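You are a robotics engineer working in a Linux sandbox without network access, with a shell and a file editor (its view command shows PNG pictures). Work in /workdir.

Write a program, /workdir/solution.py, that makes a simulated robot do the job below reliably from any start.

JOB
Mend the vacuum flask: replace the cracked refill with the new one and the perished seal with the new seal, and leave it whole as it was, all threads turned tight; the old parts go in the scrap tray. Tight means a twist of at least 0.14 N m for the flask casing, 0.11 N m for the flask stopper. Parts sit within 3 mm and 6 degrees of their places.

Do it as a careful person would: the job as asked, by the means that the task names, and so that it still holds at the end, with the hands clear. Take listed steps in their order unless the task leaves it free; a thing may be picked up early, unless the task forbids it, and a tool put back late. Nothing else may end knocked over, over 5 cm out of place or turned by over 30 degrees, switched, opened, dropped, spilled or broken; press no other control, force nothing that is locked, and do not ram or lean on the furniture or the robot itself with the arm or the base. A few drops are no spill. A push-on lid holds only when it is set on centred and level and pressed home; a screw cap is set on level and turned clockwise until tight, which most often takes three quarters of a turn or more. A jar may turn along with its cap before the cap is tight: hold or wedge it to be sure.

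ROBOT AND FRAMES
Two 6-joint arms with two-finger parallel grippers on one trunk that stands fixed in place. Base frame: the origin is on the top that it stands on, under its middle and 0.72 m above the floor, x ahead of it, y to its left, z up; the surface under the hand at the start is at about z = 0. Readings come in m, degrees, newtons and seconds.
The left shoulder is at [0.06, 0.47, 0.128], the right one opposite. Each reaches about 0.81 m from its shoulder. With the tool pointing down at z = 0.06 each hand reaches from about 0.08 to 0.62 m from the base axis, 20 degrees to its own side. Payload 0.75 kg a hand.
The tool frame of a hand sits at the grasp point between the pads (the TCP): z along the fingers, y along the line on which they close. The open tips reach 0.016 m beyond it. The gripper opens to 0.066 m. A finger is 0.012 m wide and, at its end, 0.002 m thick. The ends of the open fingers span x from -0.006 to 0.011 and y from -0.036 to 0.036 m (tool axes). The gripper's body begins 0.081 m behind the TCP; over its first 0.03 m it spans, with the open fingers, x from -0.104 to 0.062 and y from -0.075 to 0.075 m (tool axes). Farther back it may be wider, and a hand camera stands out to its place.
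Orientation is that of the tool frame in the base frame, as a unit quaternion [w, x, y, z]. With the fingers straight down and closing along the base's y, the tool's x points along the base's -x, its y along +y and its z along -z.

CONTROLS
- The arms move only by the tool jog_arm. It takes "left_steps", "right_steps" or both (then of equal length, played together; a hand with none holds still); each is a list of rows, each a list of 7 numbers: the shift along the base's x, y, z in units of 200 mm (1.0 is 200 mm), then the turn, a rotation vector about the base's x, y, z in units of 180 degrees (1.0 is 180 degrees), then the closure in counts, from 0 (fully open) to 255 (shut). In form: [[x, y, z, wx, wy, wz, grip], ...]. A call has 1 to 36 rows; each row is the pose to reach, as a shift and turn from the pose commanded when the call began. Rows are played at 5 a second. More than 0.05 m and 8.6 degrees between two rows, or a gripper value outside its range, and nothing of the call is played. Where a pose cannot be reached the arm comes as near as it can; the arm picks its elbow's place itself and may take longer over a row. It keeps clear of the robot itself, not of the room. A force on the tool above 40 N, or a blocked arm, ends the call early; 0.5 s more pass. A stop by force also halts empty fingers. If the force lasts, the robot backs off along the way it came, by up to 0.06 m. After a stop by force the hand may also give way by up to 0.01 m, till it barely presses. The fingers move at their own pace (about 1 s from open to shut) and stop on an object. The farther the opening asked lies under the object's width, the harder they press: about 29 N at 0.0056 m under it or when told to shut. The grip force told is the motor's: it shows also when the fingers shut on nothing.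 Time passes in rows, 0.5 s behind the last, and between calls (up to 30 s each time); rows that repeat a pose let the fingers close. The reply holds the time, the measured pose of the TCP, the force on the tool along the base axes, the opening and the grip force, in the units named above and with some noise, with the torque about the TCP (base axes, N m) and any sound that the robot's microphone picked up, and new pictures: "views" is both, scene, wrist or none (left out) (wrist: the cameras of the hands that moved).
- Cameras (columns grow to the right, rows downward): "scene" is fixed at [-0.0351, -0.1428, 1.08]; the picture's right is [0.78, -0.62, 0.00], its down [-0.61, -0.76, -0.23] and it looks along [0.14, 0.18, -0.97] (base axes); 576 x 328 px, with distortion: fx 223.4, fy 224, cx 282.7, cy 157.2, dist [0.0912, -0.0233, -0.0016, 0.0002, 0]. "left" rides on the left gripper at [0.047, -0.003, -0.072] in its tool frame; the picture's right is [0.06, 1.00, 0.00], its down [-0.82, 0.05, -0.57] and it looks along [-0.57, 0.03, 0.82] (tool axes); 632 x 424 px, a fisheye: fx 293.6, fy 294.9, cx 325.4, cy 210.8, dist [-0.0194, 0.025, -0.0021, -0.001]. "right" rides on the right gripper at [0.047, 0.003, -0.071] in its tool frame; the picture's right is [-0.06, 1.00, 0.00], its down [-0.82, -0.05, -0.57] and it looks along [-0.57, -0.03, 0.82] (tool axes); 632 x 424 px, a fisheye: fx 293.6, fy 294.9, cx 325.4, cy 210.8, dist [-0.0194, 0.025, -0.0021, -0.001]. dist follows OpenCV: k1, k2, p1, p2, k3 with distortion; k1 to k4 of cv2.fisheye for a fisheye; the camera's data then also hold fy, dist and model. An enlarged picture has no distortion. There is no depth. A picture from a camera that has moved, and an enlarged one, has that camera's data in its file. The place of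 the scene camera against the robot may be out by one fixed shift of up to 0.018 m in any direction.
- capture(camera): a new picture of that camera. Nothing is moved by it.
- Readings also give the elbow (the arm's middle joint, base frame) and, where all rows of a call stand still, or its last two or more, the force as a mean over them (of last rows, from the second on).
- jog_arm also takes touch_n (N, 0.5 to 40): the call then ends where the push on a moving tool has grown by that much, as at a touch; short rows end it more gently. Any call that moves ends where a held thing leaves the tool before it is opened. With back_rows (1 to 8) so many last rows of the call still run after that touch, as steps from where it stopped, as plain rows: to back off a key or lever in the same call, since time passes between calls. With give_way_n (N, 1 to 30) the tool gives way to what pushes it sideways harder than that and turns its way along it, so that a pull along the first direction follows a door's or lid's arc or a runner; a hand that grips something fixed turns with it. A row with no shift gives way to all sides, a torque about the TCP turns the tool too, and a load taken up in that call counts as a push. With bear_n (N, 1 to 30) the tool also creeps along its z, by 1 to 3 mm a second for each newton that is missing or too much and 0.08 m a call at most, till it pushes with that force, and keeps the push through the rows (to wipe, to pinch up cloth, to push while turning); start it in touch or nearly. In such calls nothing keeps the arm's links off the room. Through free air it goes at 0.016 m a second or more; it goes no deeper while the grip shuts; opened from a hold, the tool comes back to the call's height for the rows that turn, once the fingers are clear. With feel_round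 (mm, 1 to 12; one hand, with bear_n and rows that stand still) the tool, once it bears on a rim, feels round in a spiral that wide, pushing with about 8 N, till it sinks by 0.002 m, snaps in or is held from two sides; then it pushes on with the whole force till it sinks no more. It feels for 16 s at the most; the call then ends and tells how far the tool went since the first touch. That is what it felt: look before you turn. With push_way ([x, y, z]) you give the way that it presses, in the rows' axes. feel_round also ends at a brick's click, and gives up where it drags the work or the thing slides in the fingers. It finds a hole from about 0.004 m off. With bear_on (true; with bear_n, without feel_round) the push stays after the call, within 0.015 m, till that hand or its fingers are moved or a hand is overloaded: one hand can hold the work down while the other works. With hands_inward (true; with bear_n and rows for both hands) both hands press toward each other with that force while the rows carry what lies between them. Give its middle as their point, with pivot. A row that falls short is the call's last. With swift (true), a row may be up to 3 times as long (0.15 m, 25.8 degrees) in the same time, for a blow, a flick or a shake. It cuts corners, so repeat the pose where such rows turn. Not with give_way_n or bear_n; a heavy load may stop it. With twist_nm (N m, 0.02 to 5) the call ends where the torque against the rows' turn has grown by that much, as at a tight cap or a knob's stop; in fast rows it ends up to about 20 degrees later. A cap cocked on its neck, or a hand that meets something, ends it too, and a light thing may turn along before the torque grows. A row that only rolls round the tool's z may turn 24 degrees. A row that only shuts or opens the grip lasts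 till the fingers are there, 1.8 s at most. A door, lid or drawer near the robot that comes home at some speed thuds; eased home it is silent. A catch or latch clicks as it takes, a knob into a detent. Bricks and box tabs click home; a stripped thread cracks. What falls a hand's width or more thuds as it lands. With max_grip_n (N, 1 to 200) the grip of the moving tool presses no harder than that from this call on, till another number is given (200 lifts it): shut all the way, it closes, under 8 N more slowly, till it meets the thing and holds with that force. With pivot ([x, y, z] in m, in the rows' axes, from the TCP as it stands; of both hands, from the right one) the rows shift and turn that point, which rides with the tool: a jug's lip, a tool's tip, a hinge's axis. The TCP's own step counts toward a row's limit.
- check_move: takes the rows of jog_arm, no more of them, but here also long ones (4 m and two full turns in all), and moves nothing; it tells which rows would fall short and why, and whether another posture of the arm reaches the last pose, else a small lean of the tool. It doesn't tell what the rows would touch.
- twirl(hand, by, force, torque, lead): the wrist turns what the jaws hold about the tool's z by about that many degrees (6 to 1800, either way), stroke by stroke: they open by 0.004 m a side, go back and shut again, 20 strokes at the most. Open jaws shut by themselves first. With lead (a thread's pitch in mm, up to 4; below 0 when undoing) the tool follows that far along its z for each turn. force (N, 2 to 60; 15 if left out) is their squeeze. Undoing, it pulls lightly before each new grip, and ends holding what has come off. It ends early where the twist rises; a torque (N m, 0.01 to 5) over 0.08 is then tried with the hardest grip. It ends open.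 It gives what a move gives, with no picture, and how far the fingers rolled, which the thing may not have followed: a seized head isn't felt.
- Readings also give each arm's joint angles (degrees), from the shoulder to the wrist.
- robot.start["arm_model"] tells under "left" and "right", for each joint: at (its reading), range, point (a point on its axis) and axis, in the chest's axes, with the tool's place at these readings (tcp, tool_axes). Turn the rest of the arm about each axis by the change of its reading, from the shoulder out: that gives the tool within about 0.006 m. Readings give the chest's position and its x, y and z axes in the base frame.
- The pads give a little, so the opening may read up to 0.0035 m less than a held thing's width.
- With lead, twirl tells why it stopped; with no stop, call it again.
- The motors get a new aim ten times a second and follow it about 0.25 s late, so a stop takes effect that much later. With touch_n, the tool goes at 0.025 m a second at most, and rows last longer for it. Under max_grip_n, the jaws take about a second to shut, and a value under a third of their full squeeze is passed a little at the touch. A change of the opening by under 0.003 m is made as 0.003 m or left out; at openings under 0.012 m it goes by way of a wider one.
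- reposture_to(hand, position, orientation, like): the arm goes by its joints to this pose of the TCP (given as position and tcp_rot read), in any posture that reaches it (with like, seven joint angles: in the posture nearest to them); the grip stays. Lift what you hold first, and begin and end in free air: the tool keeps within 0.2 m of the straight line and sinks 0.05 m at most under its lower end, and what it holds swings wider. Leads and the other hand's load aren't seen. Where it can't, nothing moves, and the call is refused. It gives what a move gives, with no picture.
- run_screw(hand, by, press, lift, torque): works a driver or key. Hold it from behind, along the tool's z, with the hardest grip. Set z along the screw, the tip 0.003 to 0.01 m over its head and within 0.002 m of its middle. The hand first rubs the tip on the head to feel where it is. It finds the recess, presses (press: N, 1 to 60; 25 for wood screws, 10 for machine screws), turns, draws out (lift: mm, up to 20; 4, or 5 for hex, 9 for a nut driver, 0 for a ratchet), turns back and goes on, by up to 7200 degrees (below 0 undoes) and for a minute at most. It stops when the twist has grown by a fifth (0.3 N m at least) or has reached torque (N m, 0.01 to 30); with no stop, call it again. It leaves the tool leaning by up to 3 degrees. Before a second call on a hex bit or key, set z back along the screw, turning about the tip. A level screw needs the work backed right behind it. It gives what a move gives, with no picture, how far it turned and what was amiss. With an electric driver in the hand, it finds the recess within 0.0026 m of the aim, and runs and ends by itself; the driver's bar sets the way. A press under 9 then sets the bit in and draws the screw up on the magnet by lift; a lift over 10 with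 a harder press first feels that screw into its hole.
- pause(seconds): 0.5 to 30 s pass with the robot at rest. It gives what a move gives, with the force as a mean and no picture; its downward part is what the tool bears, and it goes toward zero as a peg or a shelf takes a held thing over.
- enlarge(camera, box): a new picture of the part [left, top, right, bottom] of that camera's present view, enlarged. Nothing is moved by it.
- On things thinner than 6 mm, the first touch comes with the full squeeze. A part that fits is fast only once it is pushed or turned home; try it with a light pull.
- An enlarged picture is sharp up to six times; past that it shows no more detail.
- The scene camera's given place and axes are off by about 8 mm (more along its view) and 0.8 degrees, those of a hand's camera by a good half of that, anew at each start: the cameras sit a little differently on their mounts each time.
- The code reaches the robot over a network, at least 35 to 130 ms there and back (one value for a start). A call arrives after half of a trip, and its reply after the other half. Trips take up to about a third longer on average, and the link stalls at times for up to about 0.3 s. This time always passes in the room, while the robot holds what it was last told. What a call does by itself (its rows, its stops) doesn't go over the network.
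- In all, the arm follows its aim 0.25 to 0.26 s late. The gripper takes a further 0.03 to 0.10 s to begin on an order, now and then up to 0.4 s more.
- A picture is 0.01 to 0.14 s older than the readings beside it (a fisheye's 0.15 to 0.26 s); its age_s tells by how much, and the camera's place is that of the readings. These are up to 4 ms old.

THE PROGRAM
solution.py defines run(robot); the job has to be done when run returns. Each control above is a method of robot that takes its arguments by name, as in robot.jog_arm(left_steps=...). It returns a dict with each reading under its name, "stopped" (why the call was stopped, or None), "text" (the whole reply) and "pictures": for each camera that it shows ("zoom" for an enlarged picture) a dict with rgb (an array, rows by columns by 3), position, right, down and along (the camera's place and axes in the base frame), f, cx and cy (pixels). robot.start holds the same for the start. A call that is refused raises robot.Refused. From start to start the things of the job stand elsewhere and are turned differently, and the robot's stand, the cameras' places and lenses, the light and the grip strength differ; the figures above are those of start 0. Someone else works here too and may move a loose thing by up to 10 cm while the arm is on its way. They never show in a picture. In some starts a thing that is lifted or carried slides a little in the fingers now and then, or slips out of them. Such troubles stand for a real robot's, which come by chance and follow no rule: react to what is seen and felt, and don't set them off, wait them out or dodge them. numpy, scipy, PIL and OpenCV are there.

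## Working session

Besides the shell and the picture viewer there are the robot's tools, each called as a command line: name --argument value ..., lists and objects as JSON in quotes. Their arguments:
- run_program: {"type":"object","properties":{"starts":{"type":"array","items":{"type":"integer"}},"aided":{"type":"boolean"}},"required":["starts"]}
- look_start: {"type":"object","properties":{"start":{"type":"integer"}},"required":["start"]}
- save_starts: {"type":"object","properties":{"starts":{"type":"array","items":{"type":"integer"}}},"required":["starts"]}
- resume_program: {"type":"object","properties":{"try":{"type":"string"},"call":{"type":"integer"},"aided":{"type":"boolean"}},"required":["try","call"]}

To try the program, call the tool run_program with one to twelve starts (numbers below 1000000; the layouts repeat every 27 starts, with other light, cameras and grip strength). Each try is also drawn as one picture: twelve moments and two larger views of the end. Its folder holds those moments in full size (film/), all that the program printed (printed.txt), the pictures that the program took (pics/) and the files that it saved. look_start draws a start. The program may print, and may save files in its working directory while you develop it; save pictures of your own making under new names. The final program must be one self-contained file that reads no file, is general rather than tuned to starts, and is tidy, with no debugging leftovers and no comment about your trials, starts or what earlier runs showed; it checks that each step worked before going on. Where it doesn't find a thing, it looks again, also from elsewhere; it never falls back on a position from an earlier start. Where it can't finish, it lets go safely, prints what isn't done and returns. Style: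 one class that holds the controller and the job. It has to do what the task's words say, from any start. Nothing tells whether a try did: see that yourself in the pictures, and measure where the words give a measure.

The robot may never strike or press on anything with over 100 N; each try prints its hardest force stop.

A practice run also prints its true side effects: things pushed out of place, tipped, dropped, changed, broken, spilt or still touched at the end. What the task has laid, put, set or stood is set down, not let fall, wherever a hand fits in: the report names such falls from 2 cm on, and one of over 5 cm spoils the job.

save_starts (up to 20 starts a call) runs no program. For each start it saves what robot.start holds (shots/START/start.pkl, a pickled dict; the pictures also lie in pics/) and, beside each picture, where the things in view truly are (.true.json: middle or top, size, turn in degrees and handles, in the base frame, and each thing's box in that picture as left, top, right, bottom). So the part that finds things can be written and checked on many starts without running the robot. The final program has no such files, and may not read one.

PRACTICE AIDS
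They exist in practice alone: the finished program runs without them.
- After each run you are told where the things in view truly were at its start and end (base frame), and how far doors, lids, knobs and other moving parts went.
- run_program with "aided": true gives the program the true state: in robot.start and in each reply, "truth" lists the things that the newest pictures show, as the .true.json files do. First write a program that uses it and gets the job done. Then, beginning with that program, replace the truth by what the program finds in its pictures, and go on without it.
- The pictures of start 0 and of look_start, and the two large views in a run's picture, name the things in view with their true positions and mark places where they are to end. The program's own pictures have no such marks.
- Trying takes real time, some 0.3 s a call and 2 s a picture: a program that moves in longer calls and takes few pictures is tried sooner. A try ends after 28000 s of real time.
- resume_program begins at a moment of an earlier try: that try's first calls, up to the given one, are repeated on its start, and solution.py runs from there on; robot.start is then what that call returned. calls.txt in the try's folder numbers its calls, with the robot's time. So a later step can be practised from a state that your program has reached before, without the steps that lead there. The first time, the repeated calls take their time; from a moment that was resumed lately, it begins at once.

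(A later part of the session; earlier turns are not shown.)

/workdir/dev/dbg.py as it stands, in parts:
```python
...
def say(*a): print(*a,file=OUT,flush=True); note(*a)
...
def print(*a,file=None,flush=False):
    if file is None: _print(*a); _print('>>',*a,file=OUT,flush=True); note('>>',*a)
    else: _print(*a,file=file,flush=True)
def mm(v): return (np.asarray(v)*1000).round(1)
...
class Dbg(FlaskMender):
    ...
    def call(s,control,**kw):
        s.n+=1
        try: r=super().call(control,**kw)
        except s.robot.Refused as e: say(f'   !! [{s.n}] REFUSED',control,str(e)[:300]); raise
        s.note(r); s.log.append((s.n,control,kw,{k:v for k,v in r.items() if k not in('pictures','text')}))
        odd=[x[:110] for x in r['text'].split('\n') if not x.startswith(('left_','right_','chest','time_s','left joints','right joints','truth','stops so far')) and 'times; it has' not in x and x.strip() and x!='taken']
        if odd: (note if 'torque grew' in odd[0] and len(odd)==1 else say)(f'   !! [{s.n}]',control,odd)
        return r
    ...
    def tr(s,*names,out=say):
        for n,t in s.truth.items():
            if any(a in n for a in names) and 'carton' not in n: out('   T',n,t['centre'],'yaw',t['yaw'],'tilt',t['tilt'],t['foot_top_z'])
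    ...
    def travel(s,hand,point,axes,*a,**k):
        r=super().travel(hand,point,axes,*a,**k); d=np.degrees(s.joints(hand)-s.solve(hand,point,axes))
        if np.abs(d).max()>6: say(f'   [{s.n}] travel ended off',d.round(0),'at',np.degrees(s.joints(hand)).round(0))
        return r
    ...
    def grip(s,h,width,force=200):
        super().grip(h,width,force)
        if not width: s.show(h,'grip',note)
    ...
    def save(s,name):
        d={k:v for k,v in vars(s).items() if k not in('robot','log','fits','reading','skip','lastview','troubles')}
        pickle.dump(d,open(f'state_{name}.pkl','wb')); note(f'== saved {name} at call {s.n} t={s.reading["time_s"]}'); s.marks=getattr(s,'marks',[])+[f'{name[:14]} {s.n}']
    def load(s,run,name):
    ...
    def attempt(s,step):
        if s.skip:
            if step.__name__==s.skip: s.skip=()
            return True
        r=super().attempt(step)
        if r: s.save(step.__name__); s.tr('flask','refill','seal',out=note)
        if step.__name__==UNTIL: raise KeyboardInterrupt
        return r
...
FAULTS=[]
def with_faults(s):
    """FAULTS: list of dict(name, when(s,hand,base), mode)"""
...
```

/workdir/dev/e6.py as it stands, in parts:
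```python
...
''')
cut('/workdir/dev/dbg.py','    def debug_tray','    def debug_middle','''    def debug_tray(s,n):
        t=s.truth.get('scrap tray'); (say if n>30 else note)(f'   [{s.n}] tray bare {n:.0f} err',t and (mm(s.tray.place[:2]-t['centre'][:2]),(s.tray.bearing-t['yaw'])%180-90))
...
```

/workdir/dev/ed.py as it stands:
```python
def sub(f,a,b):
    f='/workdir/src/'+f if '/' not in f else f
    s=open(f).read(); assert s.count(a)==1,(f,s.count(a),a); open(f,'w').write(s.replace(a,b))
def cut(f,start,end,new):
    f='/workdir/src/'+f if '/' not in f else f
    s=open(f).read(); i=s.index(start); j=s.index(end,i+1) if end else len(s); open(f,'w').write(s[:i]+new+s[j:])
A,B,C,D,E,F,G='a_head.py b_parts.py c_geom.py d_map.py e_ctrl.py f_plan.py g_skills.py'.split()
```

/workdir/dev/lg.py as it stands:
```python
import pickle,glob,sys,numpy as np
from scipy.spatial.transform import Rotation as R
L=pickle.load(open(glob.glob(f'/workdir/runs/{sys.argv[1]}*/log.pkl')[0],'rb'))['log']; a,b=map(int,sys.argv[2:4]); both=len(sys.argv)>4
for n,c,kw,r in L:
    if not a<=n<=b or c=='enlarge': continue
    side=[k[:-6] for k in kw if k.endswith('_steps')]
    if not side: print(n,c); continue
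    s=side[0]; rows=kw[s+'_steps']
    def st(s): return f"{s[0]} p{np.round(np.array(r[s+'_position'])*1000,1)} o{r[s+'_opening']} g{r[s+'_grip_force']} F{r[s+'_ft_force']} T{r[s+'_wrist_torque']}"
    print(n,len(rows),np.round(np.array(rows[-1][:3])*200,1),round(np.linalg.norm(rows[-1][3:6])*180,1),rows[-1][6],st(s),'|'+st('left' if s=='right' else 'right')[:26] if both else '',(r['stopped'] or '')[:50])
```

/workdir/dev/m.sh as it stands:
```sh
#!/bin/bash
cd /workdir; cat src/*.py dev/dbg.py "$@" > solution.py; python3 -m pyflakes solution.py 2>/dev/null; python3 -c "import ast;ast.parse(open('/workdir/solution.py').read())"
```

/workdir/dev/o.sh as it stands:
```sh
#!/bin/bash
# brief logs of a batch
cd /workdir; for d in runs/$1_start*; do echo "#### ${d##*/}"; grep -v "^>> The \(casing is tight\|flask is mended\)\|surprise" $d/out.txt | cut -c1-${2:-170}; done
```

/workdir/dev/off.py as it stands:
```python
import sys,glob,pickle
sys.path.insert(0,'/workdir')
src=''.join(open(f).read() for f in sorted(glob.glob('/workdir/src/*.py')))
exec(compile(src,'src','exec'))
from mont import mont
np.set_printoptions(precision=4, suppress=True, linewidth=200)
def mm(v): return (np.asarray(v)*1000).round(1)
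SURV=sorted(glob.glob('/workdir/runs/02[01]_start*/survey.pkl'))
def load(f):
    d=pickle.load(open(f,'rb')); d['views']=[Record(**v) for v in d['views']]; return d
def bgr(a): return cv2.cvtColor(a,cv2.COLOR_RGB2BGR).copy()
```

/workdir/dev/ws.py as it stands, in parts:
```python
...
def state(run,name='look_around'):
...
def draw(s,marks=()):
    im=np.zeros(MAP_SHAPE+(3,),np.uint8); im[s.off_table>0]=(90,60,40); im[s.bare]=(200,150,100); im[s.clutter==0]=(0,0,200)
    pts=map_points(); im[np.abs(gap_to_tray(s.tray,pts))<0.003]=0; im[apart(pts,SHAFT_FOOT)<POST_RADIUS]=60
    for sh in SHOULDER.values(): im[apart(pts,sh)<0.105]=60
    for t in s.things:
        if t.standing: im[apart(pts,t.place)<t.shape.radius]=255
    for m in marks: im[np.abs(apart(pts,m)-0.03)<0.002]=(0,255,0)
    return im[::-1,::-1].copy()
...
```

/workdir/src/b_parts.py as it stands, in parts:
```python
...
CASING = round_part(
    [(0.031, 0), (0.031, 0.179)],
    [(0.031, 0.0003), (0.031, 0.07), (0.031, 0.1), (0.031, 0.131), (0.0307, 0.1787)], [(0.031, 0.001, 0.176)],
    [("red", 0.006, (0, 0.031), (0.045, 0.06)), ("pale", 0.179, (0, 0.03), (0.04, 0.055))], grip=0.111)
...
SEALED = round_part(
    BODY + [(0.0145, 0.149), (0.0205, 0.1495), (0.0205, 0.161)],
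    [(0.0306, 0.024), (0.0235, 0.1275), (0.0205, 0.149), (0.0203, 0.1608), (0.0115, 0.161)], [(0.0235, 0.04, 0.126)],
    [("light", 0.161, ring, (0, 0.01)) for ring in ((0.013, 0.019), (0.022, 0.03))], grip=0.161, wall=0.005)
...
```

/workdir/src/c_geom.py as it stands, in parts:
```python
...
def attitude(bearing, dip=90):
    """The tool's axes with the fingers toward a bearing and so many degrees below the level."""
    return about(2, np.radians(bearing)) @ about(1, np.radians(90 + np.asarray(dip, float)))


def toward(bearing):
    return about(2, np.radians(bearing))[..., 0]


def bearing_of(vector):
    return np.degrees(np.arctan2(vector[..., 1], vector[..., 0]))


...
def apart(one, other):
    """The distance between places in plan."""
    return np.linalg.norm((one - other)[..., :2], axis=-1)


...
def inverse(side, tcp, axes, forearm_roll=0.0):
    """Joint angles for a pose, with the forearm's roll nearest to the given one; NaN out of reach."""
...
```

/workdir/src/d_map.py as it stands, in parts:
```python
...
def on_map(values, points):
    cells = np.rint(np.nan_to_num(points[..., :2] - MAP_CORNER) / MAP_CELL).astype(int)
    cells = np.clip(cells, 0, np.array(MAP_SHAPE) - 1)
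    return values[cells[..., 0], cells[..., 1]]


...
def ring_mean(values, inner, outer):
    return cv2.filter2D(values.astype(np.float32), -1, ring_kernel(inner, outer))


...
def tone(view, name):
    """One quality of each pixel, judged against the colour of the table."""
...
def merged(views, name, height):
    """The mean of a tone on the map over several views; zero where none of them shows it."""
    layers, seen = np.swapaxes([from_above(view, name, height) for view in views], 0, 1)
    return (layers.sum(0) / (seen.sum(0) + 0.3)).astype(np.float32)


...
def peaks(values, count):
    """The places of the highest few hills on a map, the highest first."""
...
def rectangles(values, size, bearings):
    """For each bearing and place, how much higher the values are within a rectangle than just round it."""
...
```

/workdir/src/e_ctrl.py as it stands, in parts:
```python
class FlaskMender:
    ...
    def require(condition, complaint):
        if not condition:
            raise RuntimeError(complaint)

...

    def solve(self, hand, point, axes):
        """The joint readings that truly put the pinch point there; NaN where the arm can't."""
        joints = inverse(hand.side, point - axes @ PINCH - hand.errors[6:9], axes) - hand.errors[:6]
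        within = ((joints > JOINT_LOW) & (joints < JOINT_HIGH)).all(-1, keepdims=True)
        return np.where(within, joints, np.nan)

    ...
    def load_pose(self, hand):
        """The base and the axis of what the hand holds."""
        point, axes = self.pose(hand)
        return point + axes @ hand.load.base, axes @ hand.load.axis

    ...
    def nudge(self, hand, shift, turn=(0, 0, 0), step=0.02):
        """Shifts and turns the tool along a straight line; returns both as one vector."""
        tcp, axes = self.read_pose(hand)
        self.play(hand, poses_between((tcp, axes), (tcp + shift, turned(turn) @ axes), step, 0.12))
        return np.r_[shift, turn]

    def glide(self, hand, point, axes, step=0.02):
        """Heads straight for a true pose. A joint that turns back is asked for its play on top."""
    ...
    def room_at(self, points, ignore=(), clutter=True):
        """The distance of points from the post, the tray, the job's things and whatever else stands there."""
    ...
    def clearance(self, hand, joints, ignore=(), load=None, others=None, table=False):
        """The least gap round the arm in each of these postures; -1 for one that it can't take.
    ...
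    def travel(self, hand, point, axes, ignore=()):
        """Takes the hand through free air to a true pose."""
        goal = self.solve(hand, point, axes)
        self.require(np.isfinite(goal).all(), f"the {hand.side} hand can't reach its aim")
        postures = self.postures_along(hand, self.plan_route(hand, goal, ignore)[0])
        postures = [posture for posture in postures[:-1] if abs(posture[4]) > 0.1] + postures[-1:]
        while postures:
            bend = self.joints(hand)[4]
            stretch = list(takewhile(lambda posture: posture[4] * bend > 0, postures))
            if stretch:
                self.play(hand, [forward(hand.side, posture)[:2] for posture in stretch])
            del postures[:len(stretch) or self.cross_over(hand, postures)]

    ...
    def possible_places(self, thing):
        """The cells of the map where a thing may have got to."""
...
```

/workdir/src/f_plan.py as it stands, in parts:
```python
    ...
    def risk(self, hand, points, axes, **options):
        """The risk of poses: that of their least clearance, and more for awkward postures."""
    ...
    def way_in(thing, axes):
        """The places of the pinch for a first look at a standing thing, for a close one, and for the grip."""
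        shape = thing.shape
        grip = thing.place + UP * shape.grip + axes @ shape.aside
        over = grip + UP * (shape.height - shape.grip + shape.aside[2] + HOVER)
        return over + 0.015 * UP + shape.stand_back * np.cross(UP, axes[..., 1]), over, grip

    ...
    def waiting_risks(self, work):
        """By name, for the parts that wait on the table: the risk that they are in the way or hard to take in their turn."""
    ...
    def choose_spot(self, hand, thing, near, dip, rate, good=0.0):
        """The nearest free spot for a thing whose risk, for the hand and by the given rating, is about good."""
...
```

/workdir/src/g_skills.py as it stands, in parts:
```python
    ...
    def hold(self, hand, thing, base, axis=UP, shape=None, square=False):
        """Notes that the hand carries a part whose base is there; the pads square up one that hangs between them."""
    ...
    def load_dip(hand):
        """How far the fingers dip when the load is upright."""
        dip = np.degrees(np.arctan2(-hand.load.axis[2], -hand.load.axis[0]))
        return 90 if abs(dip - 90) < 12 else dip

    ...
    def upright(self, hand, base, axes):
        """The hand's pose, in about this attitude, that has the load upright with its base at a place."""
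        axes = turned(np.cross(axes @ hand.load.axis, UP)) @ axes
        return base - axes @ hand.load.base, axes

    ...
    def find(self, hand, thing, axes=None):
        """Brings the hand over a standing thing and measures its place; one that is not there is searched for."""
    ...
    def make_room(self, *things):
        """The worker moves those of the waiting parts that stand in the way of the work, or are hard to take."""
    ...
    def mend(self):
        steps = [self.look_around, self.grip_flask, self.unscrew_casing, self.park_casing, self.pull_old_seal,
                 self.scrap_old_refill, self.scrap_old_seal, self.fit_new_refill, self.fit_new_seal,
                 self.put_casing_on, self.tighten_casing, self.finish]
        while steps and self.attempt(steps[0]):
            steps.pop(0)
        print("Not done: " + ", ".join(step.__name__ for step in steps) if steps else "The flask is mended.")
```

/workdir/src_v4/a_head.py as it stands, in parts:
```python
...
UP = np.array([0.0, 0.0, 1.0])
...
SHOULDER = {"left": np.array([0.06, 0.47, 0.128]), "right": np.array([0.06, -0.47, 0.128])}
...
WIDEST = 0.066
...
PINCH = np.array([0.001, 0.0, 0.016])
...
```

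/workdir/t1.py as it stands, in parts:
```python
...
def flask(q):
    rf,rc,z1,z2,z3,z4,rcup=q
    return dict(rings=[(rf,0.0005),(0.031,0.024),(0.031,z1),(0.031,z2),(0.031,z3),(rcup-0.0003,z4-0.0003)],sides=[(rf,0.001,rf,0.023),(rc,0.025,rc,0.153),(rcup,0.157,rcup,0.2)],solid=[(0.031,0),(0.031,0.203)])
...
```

```bash
cd /workdir; cat src/c_geom.py | sed -n 140,300p; cat src/d_map.py
```

```text
    return seen


def sample(image, pixels):
    pixels = pixels.astype(np.float32)
    return cv2.remap(image, pixels[..., 0], pixels[..., 1], cv2.INTER_LINEAR, borderMode=cv2.BORDER_REPLICATE)


def smoothed(rgb, blur):
    return cv2.GaussianBlur(np.sqrt(rgb.astype(np.float32) / 255), (0, 0), blur)


def edge_frames(view, points, tangents):
    """The pixels of points on edges, with the directions across and along the edges."""
    pixels = project(view, points)
    along = unit(project(view, points + 1e-4 * tangents) - pixels)
    return pixels, along[:, ::-1] * [-1, 1], along


def nearest_edges(image, pixels, normals, along, reach):
    """The way along each normal to the likeliest edge, and that edge's contrast."""
    steps = np.arange(-reach - 1, reach + 1.01, 0.5)
    line = pixels[:, None] + steps[:, None] * normals[:, None]
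    profile = sum(sample(image, line + k * along[:, None]) for k in range(-2, 3)) / 5
    slope, steps = np.linalg.norm(profile[:, 4:] - profile[:, :-4], axis=-1), steps[2:-2]
    before, here, after = slope[:, :-2], slope[:, 1:-1], slope[:, 2:]
    merit = np.minimum(here, 0.12 + 0.1 * here) * np.exp(-0.5 * (steps[1:-1] / (0.7 * reach)) ** 2)
    merit *= (here >= before) & (here > after)
    best = np.arange(len(pixels)), merit.argmax(1)
    shift = 0.5 * (before - after)[best] / np.minimum((before - 2 * here + after)[best], -1e-9)
    return steps[1:-1][best[1]] + 0.5 * np.clip(shift, -1, 1), np.where(merit[best] > 0, here[best], 0)


def outline(view, shape, base, axis, count=64):
    """Points and tangents of the rims and flanks of a round part, where the camera can see them."""
    u, v = across(axis)
    eye = view.eye - base
    facing = np.arctan2(eye @ v, eye @ u)
    angles = facing + (np.arange(count) + 0.5) * 2 * np.pi / count
    spokes = np.outer(np.cos(angles), u) + np.outer(np.sin(angles), v)
    points = [radius * spokes + z * axis for radius, z in shape.rims]
    tangents = [np.cross(axis, spokes)] * len(points)
    for radius, low, high in shape.flanks:
        heights = np.arange(low + 0.001, high, 0.002)
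        half = np.arccos(min(1.0, radius / np.hypot(eye @ u, eye @ v)))
        for angle in (facing - half, facing + half) if half > 0.3 else ():
            points.append(radius * (np.cos(angle) * u + np.sin(angle) * v) + np.outer(heights, axis))
            tangents.append(np.tile(axis, (len(heights), 1)))
    points, tangents = np.vstack(points), np.vstack(tangents)
    way = np.r_[np.arange(0.001, 0.02, 0.001), np.arange(0.02, 0.22, 0.002)]
    rays = points[:, None] + unit(eye - points)[:, None] * way[:, None]
    z = rays @ axis
    radii, heights = np.array(shape.profile).T
    inside = np.hypot(rays @ u, rays @ v) < np.interp(z, heights, radii) - 0.0005
    covered = (inside & (z > heights[0] + 0.0005) & (z < heights[-1] - 0.0005)).any(1)
    seen = ~covered & in_sight(view, points + base)
    return points[seen] + base, tangents[seen]


def outline_contrast(view, image, shape, base, axis, reach):
    """How much of a round part's outline lies within so many pixels of strong edges in a view's image."""
    points, tangents = outline(view, shape, base, axis, 32)
    if not len(points):
        return 0.0
    pixels, normals, _ = edge_frames(view, points, tangents)
    sides = sample(image, np.stack([pixels + reach * normals, pixels - reach * normals]))
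    return (np.minimum(np.linalg.norm(sides[0] - sides[1], axis=-1), 0.2) - 0.07).sum()


def match_roughly(view, shape, base, axis, doubt):
    """Tries many poses round a guess and narrows down on the one whose outline lies on edges."""
    random, image = np.random.default_rng(0), smoothed(view.rgb, 1.5)
    points, tangents = outline(view, shape, base, axis, 40)
    if len(points) < 10:
        return base, axis
    normals, top, root = edge_frames(view, points, tangents)[1], base + axis * shape.height, np.linalg.cholesky(doubt)
    pixel_spread = view.focal[0] * np.sqrt(np.diag(doubt)[:3].max()) / np.linalg.norm(top - view.eye)
    best = np.zeros((1, 6))
    for width, share in ((12, 1.2), (7, 0.6), (4, 0.3), (2.5, 0.12)):
        step = normals * max(1.5, min(width, 0.6 * share * pixel_spread))
        tries = best[random.integers(len(best), size=900)] + random.normal(size=(900, 6)) * share
        tries[:len(best)] = best
        moves = tries @ root.T
        pixels = project(view, points + moves[:, None, :3] + np.cross(moves[:, None, 3:], points - top))
        contrast = np.linalg.norm(sample(image, pixels + step) - sample(image, pixels - step), axis=-1)
        best = tries[np.argsort(0.001 * (tries ** 2).sum(1) - np.minimum(contrast, 0.2).mean(1))[:12]]
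    move = root @ best[0]
    axis = turned(move[3:]) @ axis
    return top + move[:3] - axis * shape.height, axis


def match(view, shape, base, axis, doubt):
    """Fits a round part to a picture, from a guess of its base and axis.

    The doubt of the guess, and that of the result, is a covariance of the part's top
    and of a small turn about it. The share tells how much of the outline lies on edges.
    """
    base, axis = match_roughly(view, shape, base, axis, doubt)
    image, damping = smoothed(view.rgb, 0.8), np.linalg.inv(doubt)
    for reach in (6, 4, 3, 2, 2):
        points, tangents = outline(view, shape, base, axis)
        if len(points) < 20:
            return Record(base=base, axis=axis, share=0.0)
        pixels, normals, along = edge_frames(view, points, tangents)
        miss, contrast = nearest_edges(image, pixels, normals, along, reach)
        top, found = base + axis * shape.height, contrast > 0.025
        slide = np.stack([((project(view, points + 1e-5 * e) - pixels) * normals).sum(1) for e in np.eye(3)], 1) / 1e-5
        effect, step = np.hstack([slide, np.cross(points - top, slide)]), np.zeros(6)
        for _ in range(6):
            weight = found / (1 + ((miss - effect @ step) / max(0.6, reach / 4)) ** 2)
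            knowledge = effect.T @ (effect * weight[:, None]) / 4
            step = np.linalg.solve(knowledge + damping, effect.T @ (miss * weight) / 4)
        axis = turned(step[3:]) @ axis
        base = top + step[:3] - axis * shape.height
    ray = top - view.eye
    depth = ray * (0.00015 + 0.2 * np.linalg.norm(ray) / view.focal[0]) / shape.radius
    doubt = np.linalg.inv(knowledge + 0.01 * damping) + loosely(0.0002, 0.17)
    doubt[:3, :3] += np.outer(depth, depth)
    slack = np.maximum(1.2, 0.0003 * np.linalg.norm(slide, axis=1))
    share = float((found & (np.abs(miss - effect @ step) < slack)).mean())
    return Record(base=base, axis=axis, top=base + axis * shape.height, share=share, doubt=doubt)


def loosely(metres, degrees):
    """The doubt of a pose that is known to about so much."""
    return np.diag([metres] * 3 + [np.radians(degrees)] * 3) ** 2


def find_fingertips(view, opening):
    """The point between the fingertips as a view in tool axes shows it, and how well the fingers fit."""
    points, tangents = [], []
    for side in (-1, 1):
        corners = (FINGER + [0, opening / 2, 0]) * [1, side, 1]
        for start, end, shares in ((1, 0, np.linspace(0.03, 0.5, 12)), (2, 3, np.linspace(0.12, 0.88, 8)),
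                                   (3, 4, np.linspace(0.03, 0.7, 14))):
            edge = corners[end] - corners[start]
            points.append(corners[start] + np.outer(shares, edge))
            tangents.append(np.tile(unit(edge) * side * (-1 if start == 1 else 1), (len(shares), 1)))
    points, tangents = np.vstack(points), np.vstack(tangents)
    image, zoom = smoothed(view.rgb, 0.8), view.focal[0] / 293
    tries = FINGERTIPS + 1.2e-3 * (np.indices((31, 31, 31)).reshape(3, -1).T - 15)
    step = 2 * zoom * edge_frames(view, points + FINGERTIPS, tangents)[1]
    pixels, grey = project(view, points + tries[:, None]), image.mean(-1)
    merit = np.clip(sample(grey, pixels + step) - sample(grey, pixels - step), -0.1, 0.15).mean(1)

    def placed(x, corners=points):
        return (corners + 1e-3 * x[:3] - view.eye) @ turned([0.01 * x[3], 0, 0.01 * x[4]]) + view.eye

    def misses(x):
        return np.r_[((project(view, placed(x)) - edges) * normals).sum(1)[contrast > 0.04], 0.5 * x[3:]]

    x = np.r_[1e3 * tries[merit.argmax()], 0, 0]
    for reach in (4, 2.5, 2):
        pixels, normals, along = edge_frames(view, placed(x), tangents)
        miss, contrast = nearest_edges(image, pixels, normals, along, reach * zoom)
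        edges = pixels + miss[:, None] * normals
        x = least_squares(misses, x, loss="cauchy", f_scale=0.5).x
    return placed(x, np.zeros(3)), (np.abs(misses(x)[:-2]) < 0.7).sum() / len(points)



# ---- Maps of the table ----

NEARBY = grid(*[np.arange(-64, 65) * MAP_CELL] * 2)


def map_points(height=0.0):
    return grid(*(MAP_CORNER[i] + MAP_CELL * np.arange(MAP_SHAPE[i]) for i in (0, 1)), height)


def on_map(values, points):
    cells = np.rint(np.nan_to_num(points[..., :2] - MAP_CORNER) / MAP_CELL).astype(int)
    cells = np.clip(cells, 0, np.array(MAP_SHAPE) - 1)
    return values[cells[..., 0], cells[..., 1]]


def ring_kernel(inner, outer):
    steps = np.arange(-int(outer / MAP_CELL) - 1, int(outer / MAP_CELL) + 2) * MAP_CELL
    radius = np.hypot(steps, steps[:, None])
    weights = np.clip(np.minimum(radius - inner if inner else 1, outer - radius) / MAP_CELL + 0.5, 0, 1)
    return (weights / weights.sum()).astype(np.float32)


def ring_mean(values, inner, outer):
    return cv2.filter2D(values.astype(np.float32), -1, ring_kernel(inner, outer))


def usual_colour(views, points):
    return np.median(np.vstack([sample(view.rgb, project(view, points[None]))[0, in_sight(view, points)] for view in views]), 0)


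def tone(view, name):
    """One quality of each pixel, judged against the colour of the table."""
    relative = np.log((cv2.GaussianBlur(view.rgb.astype(np.float32), (0, 0), 0.7) + 4) / (view.table_colour + 4))
    light = relative.mean(-1)
    if name == "table":
        red, green, blue = np.moveaxis(cv2.GaussianBlur(relative - light[..., None], (0, 0), 1.5), -1, 0)
        alike = (blue - red > -0.12) & (np.abs(green) < 0.07) & (light > -0.75) & (light < 0.35)
        return cv2.erode(alike.astype(np.float32), np.ones((3, 3)))
    return {"light": np.clip(light, -1, 0), "pale": np.clip(2 * relative[..., 0], 0, 1),
            "warm": np.clip(relative[..., 0] - relative[..., 2], 0, 1),
            "red": np.clip(2 * (relative[..., 0] - relative[..., 1] - 0.5), 0, 1)}[name].astype(np.float32)


def from_above(view, name, height):
    """A tone of the view laid out on the map at some height, and where the view shows that well."""
    points = map_points(height)
    seen = unit(view.eye - points)[..., 2] > (0.25 if name == "red" or height > 0.15 else 0.48)
    seen[seen] = in_sight(view, points[seen])
    return sample(tone(view, name), project(view, points)) * seen, seen


def merged(views, name, height):
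    """The mean of a tone on the map over several views; zero where none of them shows it."""
    layers, seen = np.swapaxes([from_above(view, name, height) for view in views], 0, 1)
    return (layers.sum(0) / (seen.sum(0) + 0.3)).astype(np.float32)


def likeness(views, shape):
    """For each place on the map, how much the views agree that such a part stands there."""
    votes, counts = np.zeros((2, len(shape.marks)) + MAP_SHAPE)
    for view in views:
        layers = {key: from_above(view, *key) for key in {mark[:2] for mark in shape.marks}}
        for k, (name, height, *rings) in enumerate(shape.marks):
            values, seen = layers[name, height]
            shown = [ring_mean(seen, *ring) for ring in rings]
            more, less = (ring_mean(values, *ring) / (share + 1e-6) for ring, share in zip(rings, shown))
            usable = np.minimum(*shown) > 0.6
            votes[k] += usable * np.clip(more - less, -0.1, 0.6)
            counts[k] += usable
    return (votes / (counts + 2)).min(0)


def peaks(values, count):
    """The places of the highest few hills on a map, the highest first."""
    values, points = values.copy(), map_points()
    for _ in range(count):
        cell = np.unravel_index(values.argmax(), MAP_SHAPE)
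        yield points[cell], values[cell]
        values[np.linalg.norm(points - points[cell], axis=-1) < 0.05] = -1


def gap_to_rectangle(points, bearing, size):
    """The distance of points in plan from the edge of a rectangle about the origin; below zero inside it."""
    local = np.abs(points @ about(2, np.radians(bearing)))[..., :2] - np.asarray(size) / 2
    return np.linalg.norm(np.maximum(local, 0), axis=-1) + np.minimum(local.max(-1), 0)


def gap_to_tray(tray, points):
    return gap_to_rectangle(points - tray.place, tray.bearing, TRAY_SIZE)


def rectangles(values, size, bearings):
    """For each bearing and place, how much higher the values are within a rectangle than just round it."""
    merits = []
    for bearing in bearings:
        gap = gap_to_rectangle(NEARBY, bearing, size)
        inside, outside = gap < 0, (gap > 0.003) & (gap < 0.02)
        kernel = inside / inside.sum() - outside / outside.sum()
        merits.append(cv2.filter2D(values, -1, kernel.astype(np.float32)))
    return np.array(merits)


def find_tray(views, allowed):
    """The rectangle of the tray's size whose rim is dark against the table round it and its own floor."""
    light, best = merged(views, "light", TRAY_RIM - 0.004), Record(merit=-1)
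    for bearing in range(-90, 90, 3):
        gap, local = gap_to_rectangle(NEARBY, bearing, TRAY_SIZE), NEARBY @ about(2, np.radians(bearing))
        sides = np.argmax(np.concatenate([local[..., :2], -local[..., :2]], -1) - np.tile(TRAY_SIZE / 2, 2), -1)
        rim, outside, inside = np.abs(gap + 0.003) < 0.004, np.abs(gap - 0.014) < 0.007, np.abs(gap + 0.025) < 0.008
        contrasts = []
        for side in range(4):
            zones = [zone & (sides == side) for zone in (rim, outside, inside)]
            kernel = sum(weight * zone / zone.sum() for weight, zone in zip((-1, 0.6, 0.4), zones))
            contrasts.append(cv2.filter2D(light, -1, kernel.astype(np.float32)))
        merit = (np.mean(contrasts, 0) + np.min(contrasts, 0)) / 2 * allowed
        if merit.max() > best.merit:
            best = Record(place=next(peaks(merit, 1))[0], bearing=bearing, merit=merit.max())
    return best
```

```bash
cd /workdir/dev; cat > q.py <<'E'
from ws import *
s=state('046_start11','unscrew_casing'); s.flask.shape=SEALED
s.q[s.holder.side]=s.work.rest
h=s.worker; near=np.array([0.337,-0.29,0])
for dip in (0,10,20,30):
    p=s.choose_spot(h,s.casing,near,dip,lambda: sum(s.waiting_risks(s.work).values()))
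    print(dip,mm(p.spot),p.risk,bearing_of(p.axes[:,2]))
    s.casing.place[:]=p.spot
    print(np.degrees(s.solve(h,np.stack(s.way_in(s.casing,p.axes)),p.axes)).round())
E
python3 q.py; python3 lg.py 049_start11 326 329 b
```

```text
0 [ 340. -305.    0.] 0.06632322528570883 0.510237406115543
[[ 78. -19. 156.  82. -82. -43.]
 [ 68. -13. 155.  73. -77. -36.]
 [ 68.  13. 158.  69. -87. -10.]]
10 [ 340. -305.    0.] 0.06632322528570883 0.510237406115543
[[ 76. -26. 152. -89.  72. 124.]
 [ 67. -21. 152.  83. -66. -50.]
 [ 67.   0. 157.  73. -72. -22.]]
20 [ 340. -305.    0.] 0.06632322528570883 10.510237406115545
[[ 66. -40. 152. -80.  52. 102.]
 [ 57. -33. 151.  91. -43. -70.]
 [ 57. -15. 160.  65. -50. -34.]]
30 [ 340. -305.    0.] 0.06632322528570883 20.510237406115543
[[ 48. -47. 148. -48.  31.  58.]
 [ 42. -39. 147. -55.  22.  64.]
 [ 42. -26. 158.  62. -22. -49.]]
326 2 [0. 0. 0.] 0.0 255 r p[ 340.5 -314.4   43.3] o0.0602 g32.6 F[2.9, 1.0, 0.1] T[-0.08, 0.03, 0.04] |l p[ 315.6 -169.9   22.8]  
327 3 [-0.1  0.2 20.9] 0.2 255 r p[ 338.7 -314.9   62.3] o0.0602 g32.8 F[-0.2, -0.6, -4.6] T[0.06, -0.1, 0.0] |l p[ 315.6 -169.9   22.8]  
328 pause
329 pause
```

```bash
cd /workdir/dev; cat > q.py <<'E'
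from ws import *
s=state('046_start11','unscrew_casing'); s.flask.shape=SEALED
s.q[s.holder.side]=s.work.rest
h=s.worker; near=np.array([0.337,-0.29,0])
s.q[h.side]=s.solve(h,np.array([.3355,-.3152,.045]),attitude(-85,90))
ax=toward(-85)
s.hold(h,s.casing,np.array([.3355,-.3152,.052])-0.111*ax,ax,square=True)
print(h.load.base,h.load.axis,s.load_dip(h))
p=s.choose_spot(h,s.casing,s.load_pose(h)[0]*[1,1,0],s.load_dip(h),lambda: sum(s.waiting_risks(s.work).values()))
print(mm(p.spot),p.risk,bearing_of(p.axes[:,2]))
pt,axes=s.upright(h,p.spot+0.025*UP,p.axes); print(pt,axes)
print(np.degrees(s.solve(h,pt,axes)), np.degrees(inverse(h.side,pt-axes@PINCH,axes)))
print(np.degrees(s.solve(h,np.stack(s.way_in(Record(shape=CASING,place=p.spot),p.axes)),p.axes)).round())
E
python3 q.py
```

```text
[ 0.111  0.    -0.007] [-1.  0.  0.] -3.8602193139434024e-15
[ 310. -290.    0.] 0.0660427370543838 5.7538872544367345
[ 0.317  -0.2893  0.136 ] [[ 0.     -0.1003  0.995 ]
 [ 0.      0.995   0.1003]
 [-1.      0.      0.    ]]
[ 74.4764   3.1137 159.8607  71.005  -84.4899 -16.6816] [ 75.0918   3.3822 159.6655  70.1643 -84.0947 -15.9189]
[[ 88. -21. 158.  85. -85. -44.]
 [ 77. -16. 158.  76. -79. -37.]
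 [ 77.  12. 160.  73. -88.  -8.]]
```

```bash
cd /workdir/dev; python3 - <<'E'
from ed import *
sub(E,'''    def solve(self, hand, point, axes):
        """The joint readings that truly put the pinch point there; NaN where the arm can't."""
        joints = inverse(hand.side, point - axes @ PINCH - hand.errors[6:9], axes) - hand.errors[:6]
''','''    def solve(self, hand, point, axes, forearm_roll=0.0):
        """The joint readings that truly put the pinch point there; NaN where the arm can't."""
        joints = inverse(hand.side, point - axes @ PINCH - hand.errors[6:9], axes, forearm_roll) - hand.errors[:6]
''')
sub(E,'''        goal = self.solve(hand, point, axes)
        self.require(''','''        goal = self.solve(hand, point, axes)
        if np.isnan(goal).any():
            goal = self.solve(hand, point, axes, np.pi)
        self.require(''')
sub('/workdir/dev/dbg.py','''        r=super().travel(hand,point,axes,*a,**k); d=''','''        if np.isnan(s.solve(hand,point,axes)).any(): say(f'   [{s.n}] first branch out',mm(point),np.degrees(inverse(hand.side,point-axes@PINCH-hand.errors[6:9],axes)-hand.errors[:6]).round())
        r=super().travel(hand,point,axes,*a,**k); d=''')
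E
cd ..; cat > dev/t_drop.py <<'E'
def main(s):
    s.load('046_start11','unscrew_casing'); s.n=243
    FAULTS.append(dict(name='casing',when=lambda s,h,b:apart(b,s.flask.place)>0.075 and b[2]<0.075))
    global UNTIL; UNTIL='park_casing'
    with_faults(s); s.mend()
E
dev/m.sh dev/t_drop.py
```

```text
(no output)
```

resume_program --try "046_start11" --call 243 --aided true

```text
start 11: the program ran to its end; ended at 372 s after 31 calls; force stops 0; side effects: vac foot is still touched; picture: runs/050_start11/film.png
truly, at the start (base frame, m): flask foot middle [0.046, -0.279, 0.018], turned -87.0 degrees; new refill middle [0.039, -0.199, 0.073], turned 20.0 degrees; new seal middle [0.138, -0.166, 0.006], turned -5.0 degrees; flask casing middle [0.046, -0.279, 0.103], turned -87.0 degrees; flask cup middle [0.046, -0.279, 0.179], turned -87.0 degrees; scrap tray top [0.05, 0.226, 0.004], turned -67.0 degrees; leaflet middle [0.312, 0.273, 0.133], turned -86.0 degrees; carton of flask cups middle [0.49, -0.45, 0.045], turned -85.0 degrees; mug middle [0.5, -0.22, 0.048], turned 110.0 degrees
truly, at the end (base frame, m): flask foot middle [0.327, -0.169, 0.018], turned -133.0 degrees; new refill middle [0.039, -0.199, 0.073], turned 20.0 degrees; new seal middle [0.138, -0.166, 0.006], turned -5.0 degrees; flask casing middle [0.247, -0.33, 0.079], turned 150.0 degrees; flask cup middle [0.247, -0.33, 0.155], turned 150.0 degrees; cracked refill middle [0.328, -0.169, 0.084], turned -133.0 degrees; perished seal middle [0.328, -0.169, 0.155], turned -133.0 degrees; scrap tray top [0.05, 0.226, 0.004], turned -67.0 degrees; mug middle [0.5, -0.22, 0.048], turned 110.0 degrees; carton of flask cups middle [0.49, -0.45, 0.045], turned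 -85.0 degrees; leaflet middle [0.312, 0.273, 0.133], turned -86.0 degrees
park_casing: the held thing left the tool
The casing has left the right hand.
Looking for the casing.
```

```bash
cd /workdir; dev/o.sh 050
```

```text
#### 050_start11
   !! [253] jog_arm ['heard: thud']
   [255] FAULT dropped casing at [ 258.5 -318.4   73.9]
   T flask casing [0.247, -0.333, 0.08] yaw 149.0 tilt 2 [0.0, 0.161]
   T flask cup [0.247, -0.336, 0.156] yaw 149.0 tilt 2 [0.13, 0.182]
>> park_casing: the held thing left the tool
   [256] at play < travel < travel < bring < set_down < put_aside < park_casing
>> The casing has left the right hand.
>> Looking for the casing.
Traceback (most recent call last):
  File "solution.py", line 1938, in run
    try: main(s)
         ~~~~^^^
  File "solution.py", line 1965, in main
    with_faults(s); s.mend()
                    ~~~~~~^^
  File "solution.py", line 1812, in mend
    while steps and self.attempt(steps[0]):
                    ~~~~~~~~~~~~^^^^^^^^^^
  File "solution.py", line 1930, in attempt
    if r: s.save(step.__name__); s.tr('flask','refill','seal',out=note)
          ~~~~~~^^^^^^^^^^^^^^^
  File "solution.py", line 1913, in save
    pickle.dump(d,open(f'state_{name}.pkl','wb')); note(f'== saved {name} at call {s.n} t={s.reading["time_s"]}'); s.marks=getattr(s,'marks',[])+[f'{name[:14]} {s.n}']
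    ~~~~~~~~~~~^^^^^^^^^^^^^^^^^^^^^^^^^^^^^^^^^^
AttributeError: Can't get local object 'with_faults.<locals>.play'

|  | calls 274 t 372.3
```

```bash
cd /workdir/dev; python3 - <<'E'
from ed import *
sub('/workdir/dev/dbg.py',"'lastview','troubles')","'lastview','troubles','play')")
open('/workdir/dev/dbg.py','a').write('''
def knock(s,h,t,bearing,far=0.075):
    ax=attitude(bearing_of(t.place-SHOULDER[h.side])); p=t.place+UP*(t.shape.height-0.025)-toward(bearing)*(t.shape.radius+0.03)
    s.grip(h,0); s.travel(h,p+0.07*UP,ax); s.glide(h,p,ax); s.nudge(h,toward(bearing)*(0.03+far),step=0.01); s.nudge(h,0.08*UP); s.grip(h,WIDEST); s.call('capture',camera='scene'); say(f'[{s.n}] knocked'); s.tr(t.name.split()[-1],'cup')
''')
E
cd ..; cat > dev/t_knock.py <<'E'
def main(s):
    s.load('046_start11','park_casing'); s.n=274; h=s.worker
    say(mm(s.casing.place),mm(s.refill.place))
    knock(s,h,s.casing,-10,0.05); s.save('k1')
    s.skip=(); s.attempt(lambda: s.make_room(s.casing) or s.find(h,s.casing)); s.tr('casing','cup')
    knock(s,h,s.refill,-60,0.04); s.save('k2')
    s.attempt(lambda: s.find(h,s.refill)); s.tr('refill')
E
dev/m.sh dev/t_knock.py
```

```text
(no output)
```

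resume_program --try "046_start11" --call 274 --aided true

```text
start 11: the program ran to its end; ended at 530 s after 93 calls; force stops 0; side effects: vac foot is still touched; picture: runs/051_start11/film.png
truly, at the start (base frame, m): flask foot middle [0.046, -0.279, 0.018], turned -87.0 degrees; new refill middle [0.039, -0.199, 0.073], turned 20.0 degrees; new seal middle [0.138, -0.166, 0.006], turned -5.0 degrees; flask casing middle [0.046, -0.279, 0.103], turned -87.0 degrees; flask cup middle [0.046, -0.279, 0.179], turned -87.0 degrees; scrap tray top [0.05, 0.226, 0.004], turned -67.0 degrees; leaflet middle [0.312, 0.273, 0.133], turned -86.0 degrees; carton of flask cups middle [0.49, -0.45, 0.045], turned -85.0 degrees; mug middle [0.5, -0.22, 0.048], turned 110.0 degrees
truly, at the end (base frame, m): flask foot middle [0.326, -0.17, 0.018], turned -133.0 degrees; new refill middle [0.085, -0.277, 0.024], turned 30.0 degrees; new seal middle [0.138, -0.166, 0.006], turned -5.0 degrees; flask casing middle [0.404, -0.287, 0.031], turned 76.0 degrees; flask cup middle [0.477, -0.305, 0.031], turned 76.0 degrees; cracked refill middle [0.326, -0.17, 0.084], turned -133.0 degrees; perished seal middle [0.326, -0.17, 0.155], turned -133.0 degrees; scrap tray top [0.05, 0.226, 0.004], turned -67.0 degrees; mug middle [0.5, -0.22, 0.048], turned 110.0 degrees; carton of flask cups middle [0.49, -0.45, 0.045], turned -85.0 degrees; leaflet middle [0.312, 0.273, 0.133], turned -86.0 degrees
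Looking for the casing.
<lambda>: there is no room to take the fallen casing
Looking for the casing.
<lambda>: there is no room to take the fallen casing
Looking for the casing.
Looking for the casing.
<lambda>: there is no room to take the fallen casing
Looking for the casing.
<lambda>: there is no room to take the fallen casing
Looking for the new refill.
<lambda>: the fallen new refill is no longer in its place
```

```bash
cd /workdir; dev/o.sh 051 230
```

```text
#### 051_start11
[ 311.3 -287.    -0. ] [  37.5 -198.9    0. ]
   ~~ [278] flask casing moved [0.314, -0.29, 0.079] [0.415, -0.302, 0.04] tilt 83
   !! [278] jog_arm ['heard: thud']
   ~~ [279] flask casing moved [0.415, -0.302, 0.04] [0.404, -0.286, 0.031] tilt 90
[281] knocked
   T flask casing [0.404, -0.287, 0.031] yaw 76.0 tilt 90 [-0.005, 0.066]
   T flask cup [0.477, -0.305, 0.031] yaw 76.0 tilt 90 [-0.005, 0.066]
   [284] fit r CASING 0.07 off [10.8 -6.8  1.1] tilt [-1.8 -0. ]
   [284] fit r CASING 0.15 off [18.2  5.6  7. ] tilt [-3.7 -1.1]
>> Looking for the casing.
   [293] fallen [(0.6, [411.0, -280.0, 10.0], 166), (0.88, [411.0, -289.0, 28.0], -14), (0.82, [408.0, -286.0, 20.0], 162), (0.91, [410.0, -288.0, 24.0], -15), (0.75, [409.0, -289.0, 21.0], 166), (0.94, [408.0, -289.0, 23.0], -15)
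>> <lambda>: there is no room to take the fallen casing
   [293] at pick_fallen < find < <lambda>
>> Looking for the casing.
   [305] fallen [(0.76, [404.0, -288.0, 24.0], 167), (0.93, [407.0, -288.0, 26.0], -14), (0.72, [403.0, -288.0, 26.0], 164), (0.88, [407.0, -290.0, 28.0], -14), (0.7, [402.0, -288.0, 31.0], 166), (0.66, [381.0, -283.0, 31.0], -14)
>> <lambda>: there is no room to take the fallen casing
   [305] at pick_fallen < find < make_room < <lambda>
>> Looking for the casing.
   [320] fit r CASING 0.07 off [-1.7  2.3 -0. ] tilt [-0.3  0.5]
   [320] fit r CASING 0.36 off [-3.  11.5  7.4] tilt [-2.1 -4. ]
>> Looking for the casing.
   [330] fallen [(0.63, [406.0, -285.0, -0.0], 167), (0.87, [408.0, -297.0, 24.0], -15), (0.83, [407.0, -298.0, 18.0], 162), (0.88, [408.0, -300.0, 22.0], -15), (0.75, [409.0, -300.0, 22.0], 165), (0.92, [409.0, -300.0, 23.0], -15
>> <lambda>: there is no room to take the fallen casing
   [330] at pick_fallen < find < make_room < <lambda>
>> Looking for the casing.
   [342] fallen [(0.73, [399.0, -296.0, 24.0], 165), (0.92, [406.0, -298.0, 26.0], -15), (0.71, [400.0, -297.0, 25.0], 164), (0.85, [406.0, -299.0, 26.0], -14), (0.67, [400.0, -297.0, 29.0], 165), (0.63, [379.0, -291.0, 28.0], -15
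>> <lambda>: there is no room to take the fallen casing
   [342] at pick_fallen < find < make_room < <lambda>
   T flask casing [0.404, -0.287, 0.031] yaw 76.0 tilt 90 [-0.005, 0.066]
   T flask cup [0.477, -0.305, 0.031] yaw 76.0 tilt 90 [-0.005, 0.066]
   ~~ [349] new refill moved [0.039, -0.199, 0.073] [0.052, -0.222, 0.075] tilt 21
   ~~ [350] new refill moved [0.052, -0.222, 0.075] [0.085, -0.277, 0.024] tilt 90
[352] knocked
   T new refill [0.085, -0.277, 0.024] yaw 30.0 tilt 90 [-0.004, 0.051]
   T flask cup [0.477, -0.305, 0.031] yaw 76.0 tilt 90 [-0.005, 0.066]
   T cracked refill [0.326, -0.17, 0.084] yaw -133.0 tilt 0 [0.012, 0.157]
   [355] fit r REFILL 0.13 off [-2.3 -9.7 -1.2] tilt [0.5 0.9]
   [355] fit r REFILL 0.17 off [ 27.4 -24.3   1.8] tilt [-3.5  2. ]
>> Looking for the new refill.
   [364] fallen [(0.68, [330.0, -298.0, 93.0], -8), (0.67, [510.0, -130.0, 26.0], 24)]
   [367] fit r REFILL 0.49 off [ 68.5   1.3 -64.9] tilt [ 55.1 -11.6]
>> <lambda>: the fallen new refill is no longer in its place
   [367] at pick_fallen < find < <lambda>
| k1 281, k2 352 | calls 367 t 529.9
```

```bash
cd /workdir; ls runs/051_start11/*.jpg | tail -8; python3 - <<'E'
import cv2,numpy as np,glob
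fs=sorted(glob.glob('/workdir/runs/051_start11/snap3[56]*.jpg'))[-3:]
cv2.imwrite('/workdir/v/m.png',np.hstack([cv2.resize(cv2.imread(f),None,fx=0.75,fy=0.75,interpolation=cv2.INTER_AREA) for f in fs]))
E
```

```text
runs/051_start11/snap327.jpg
runs/051_start11/snap330.jpg
runs/051_start11/snap336.jpg
runs/051_start11/snap339.jpg
runs/051_start11/snap342.jpg
runs/051_start11/snap358.jpg
runs/051_start11/snap361.jpg
runs/051_start11/snap364.jpg
```

View /workdir/v/m.png

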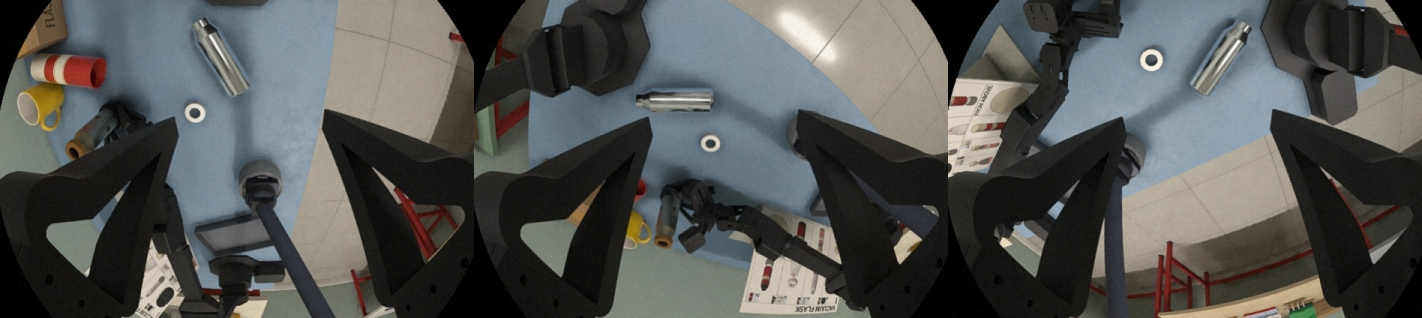

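```bash
cd /workdir/dev; cat off.py; cat > q.py <<'E'
from ws import *
s=state('051_start11','k2'); L=pickle.load(open('/workdir/runs/051_start11/log.pkl','rb'))
views=[Record(**f['view']) for f in L['fits'] if f['name']=='over' and f['n']>352]
for v in views: v.hand=s.worker; v.load=None
t=s.refill; t.standing=False; shape=t.shape; bearings=np.arange(0,180,6)
P=s.possible_places(t); tp=np.array([0.085,-0.277,0])
print('possible',on_map(P,tp),s.room_at(tp+0.01*UP),on_map(ring_mean(s.bare,0.035,0.06),tp))
ims=[]
for name in ('warm','table'):
    m=merged(views,name,shape.radius); r=rectangles(m if name=='warm' else -m,(shape.height,2*shape.radius),bearings).max(0)
    print(name,[(mm(p)[:2],round(float(x),2)) for p,x in peaks(r*P,4)],on_map(r,tp)); ims.append((m*255).clip(0,255).astype(np.uint8)[::-1,::-1])
ims.append((P*255).astype(np.uint8)[::-1,::-1]); cv2.imwrite('/workdir/v/m.png',np.hstack(ims))
E
python3 q.py
```

```text
import sys,glob,pickle
sys.path.insert(0,'/workdir')
src=''.join(open(f).read() for f in sorted(glob.glob('/workdir/src/*.py')))
exec(compile(src,'src','exec'))
from mont import mont
np.set_printoptions(precision=4, suppress=True, linewidth=200)
def mm(v): return (np.asarray(v)*1000).round(1)
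SURV=sorted(glob.glob('/workdir/runs/02[01]_start*/survey.pkl'))
def load(f):
    d=pickle.load(open(f,'rb')); d['views']=[Record(**v) for v in d['views']]; return d
def bgr(a): return cv2.cvtColor(a,cv2.COLOR_RGB2BGR).copy()
possible True 0.10293271319410334 0.9158406
warm [(array([ 372.5, -285. ]), 0.44), (array([ 517.5, -127.5]), 0.43), (array([ 485., -280.]), 0.3), (array([ 422.5, -297.5]), 0.27)] 0.15739168
table [(array([  90. , -282.5]), 0.72), (array([ 260. , -427.5]), 0.43), (array([  62.5, -240. ]), 0.41), (array([ 105., -210.]), 0.37)] 0.68101704
```

```bash
cd /workdir/dev; python3 - <<'E'
from ed import *
sub(D,'''    if name == "table":
''','''    if name == "not table":
        return 1 - tone(view, "table")
    if name == "table":
''')
E
cat > q.py <<'E'
from ws import *
L=pickle.load(open('/workdir/runs/051_start11/log.pkl','rb'))
for st,a,b,nm,tp in (('k1',281,293,'casing',[0.411,-0.289,0]),('k1',294,305,'casing',[0.411,-0.289,0]),('k2',352,400,'refill',[0.085,-0.277,0])):
    s=state('051_start11',st); tp=np.array(tp)
    views=[Record(**f['view']) for f in L['fits'] if f['name']=='over' and a<f['n']<=b]
    for v in views: v.hand=s.worker; v.load=None
    t=getattr(s,nm); t.standing=False; shape=t.shape; bearings=np.arange(0,180,6)
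    P=s.possible_places(t)
    for name in ('warm','not table'):
        m=merged(views,name,shape.radius); r=rectangles(m,(shape.height,2*shape.radius),bearings).max(0)
        print(nm,name,[(mm(p)[:2],round(float(x),2)) for p,x in peaks(r*P,3)],on_map(r,tp))
E
python3 q.py
```

```text
casing warm [(array([ 382.5, -282.5]), 0.48), (array([ 320. , -267.5]), 0.37), (array([ 432.5, -280. ]), 0.29)] 0.41636986
casing not table [(array([ 272.5, -155. ]), 0.48), (array([ 392.5, -285. ]), 0.43), (array([152.5, 142.5]), 0.41)] 0.33990487
casing warm [(array([ 372.5, -280. ]), 0.49), (array([ 315. , -267.5]), 0.35), (array([ 422.5, -285. ]), 0.34)] 0.44047537
casing not table [(array([ 400., -285.]), 0.47), (array([ 277.5, -155. ]), 0.44), (array([-127.5, -320. ]), 0.39)] 0.40258005
refill warm [(array([ 372.5, -285. ]), 0.44), (array([ 517.5, -127.5]), 0.43), (array([ 485., -280.]), 0.3)] 0.15739168
refill not table [(array([  90. , -282.5]), 0.72), (array([ 77.5, 330. ]), 0.49), (array([  62.5, -240. ]), 0.41)] 0.6825764
```

```bash
cd /workdir/dev; cat > q.py <<'E'
from ws import *
s=state('051_start11','k1'); s.casing.standing=False; h=s.worker; s.q[s.holder.side]=s.work.rest
ax=toward(-14); base=np.array([0.411,-0.289,0.031])-ax*0.0895
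for g in (0.111,0.09,0.07):
    p=base+ax*g-0.007*UP
    dips=np.array([120,110,100,90]); j=s.solve(h,p+np.zeros((4,3)),attitude(-14,dips))
    print(g,mm(s.clearance(h,j)),s.risk(h,p+np.zeros((4,3)),attitude(-14,dips)).round(1),np.degrees(j[:,4]).round())
im=draw(s,[base,base+ax*0.179]); cv2.imwrite('/workdir/v/m.png',im)
E
python3 q.py
```

```text
0.111 [-40.  -26.  -23.5 -17. ] [42.9 22.  19.1 13. ] [92. 81. 70. 59.]
0.09 [-26.5 -23.5 -15.5  -3. ] [22.6 19.1 11.8  4.5] [89. 78. 68. 57.]
0.07 [-22. -15.  -6.   3.] [17.6 11.4  5.8  2.5] [86. 76. 66. 56.]
```

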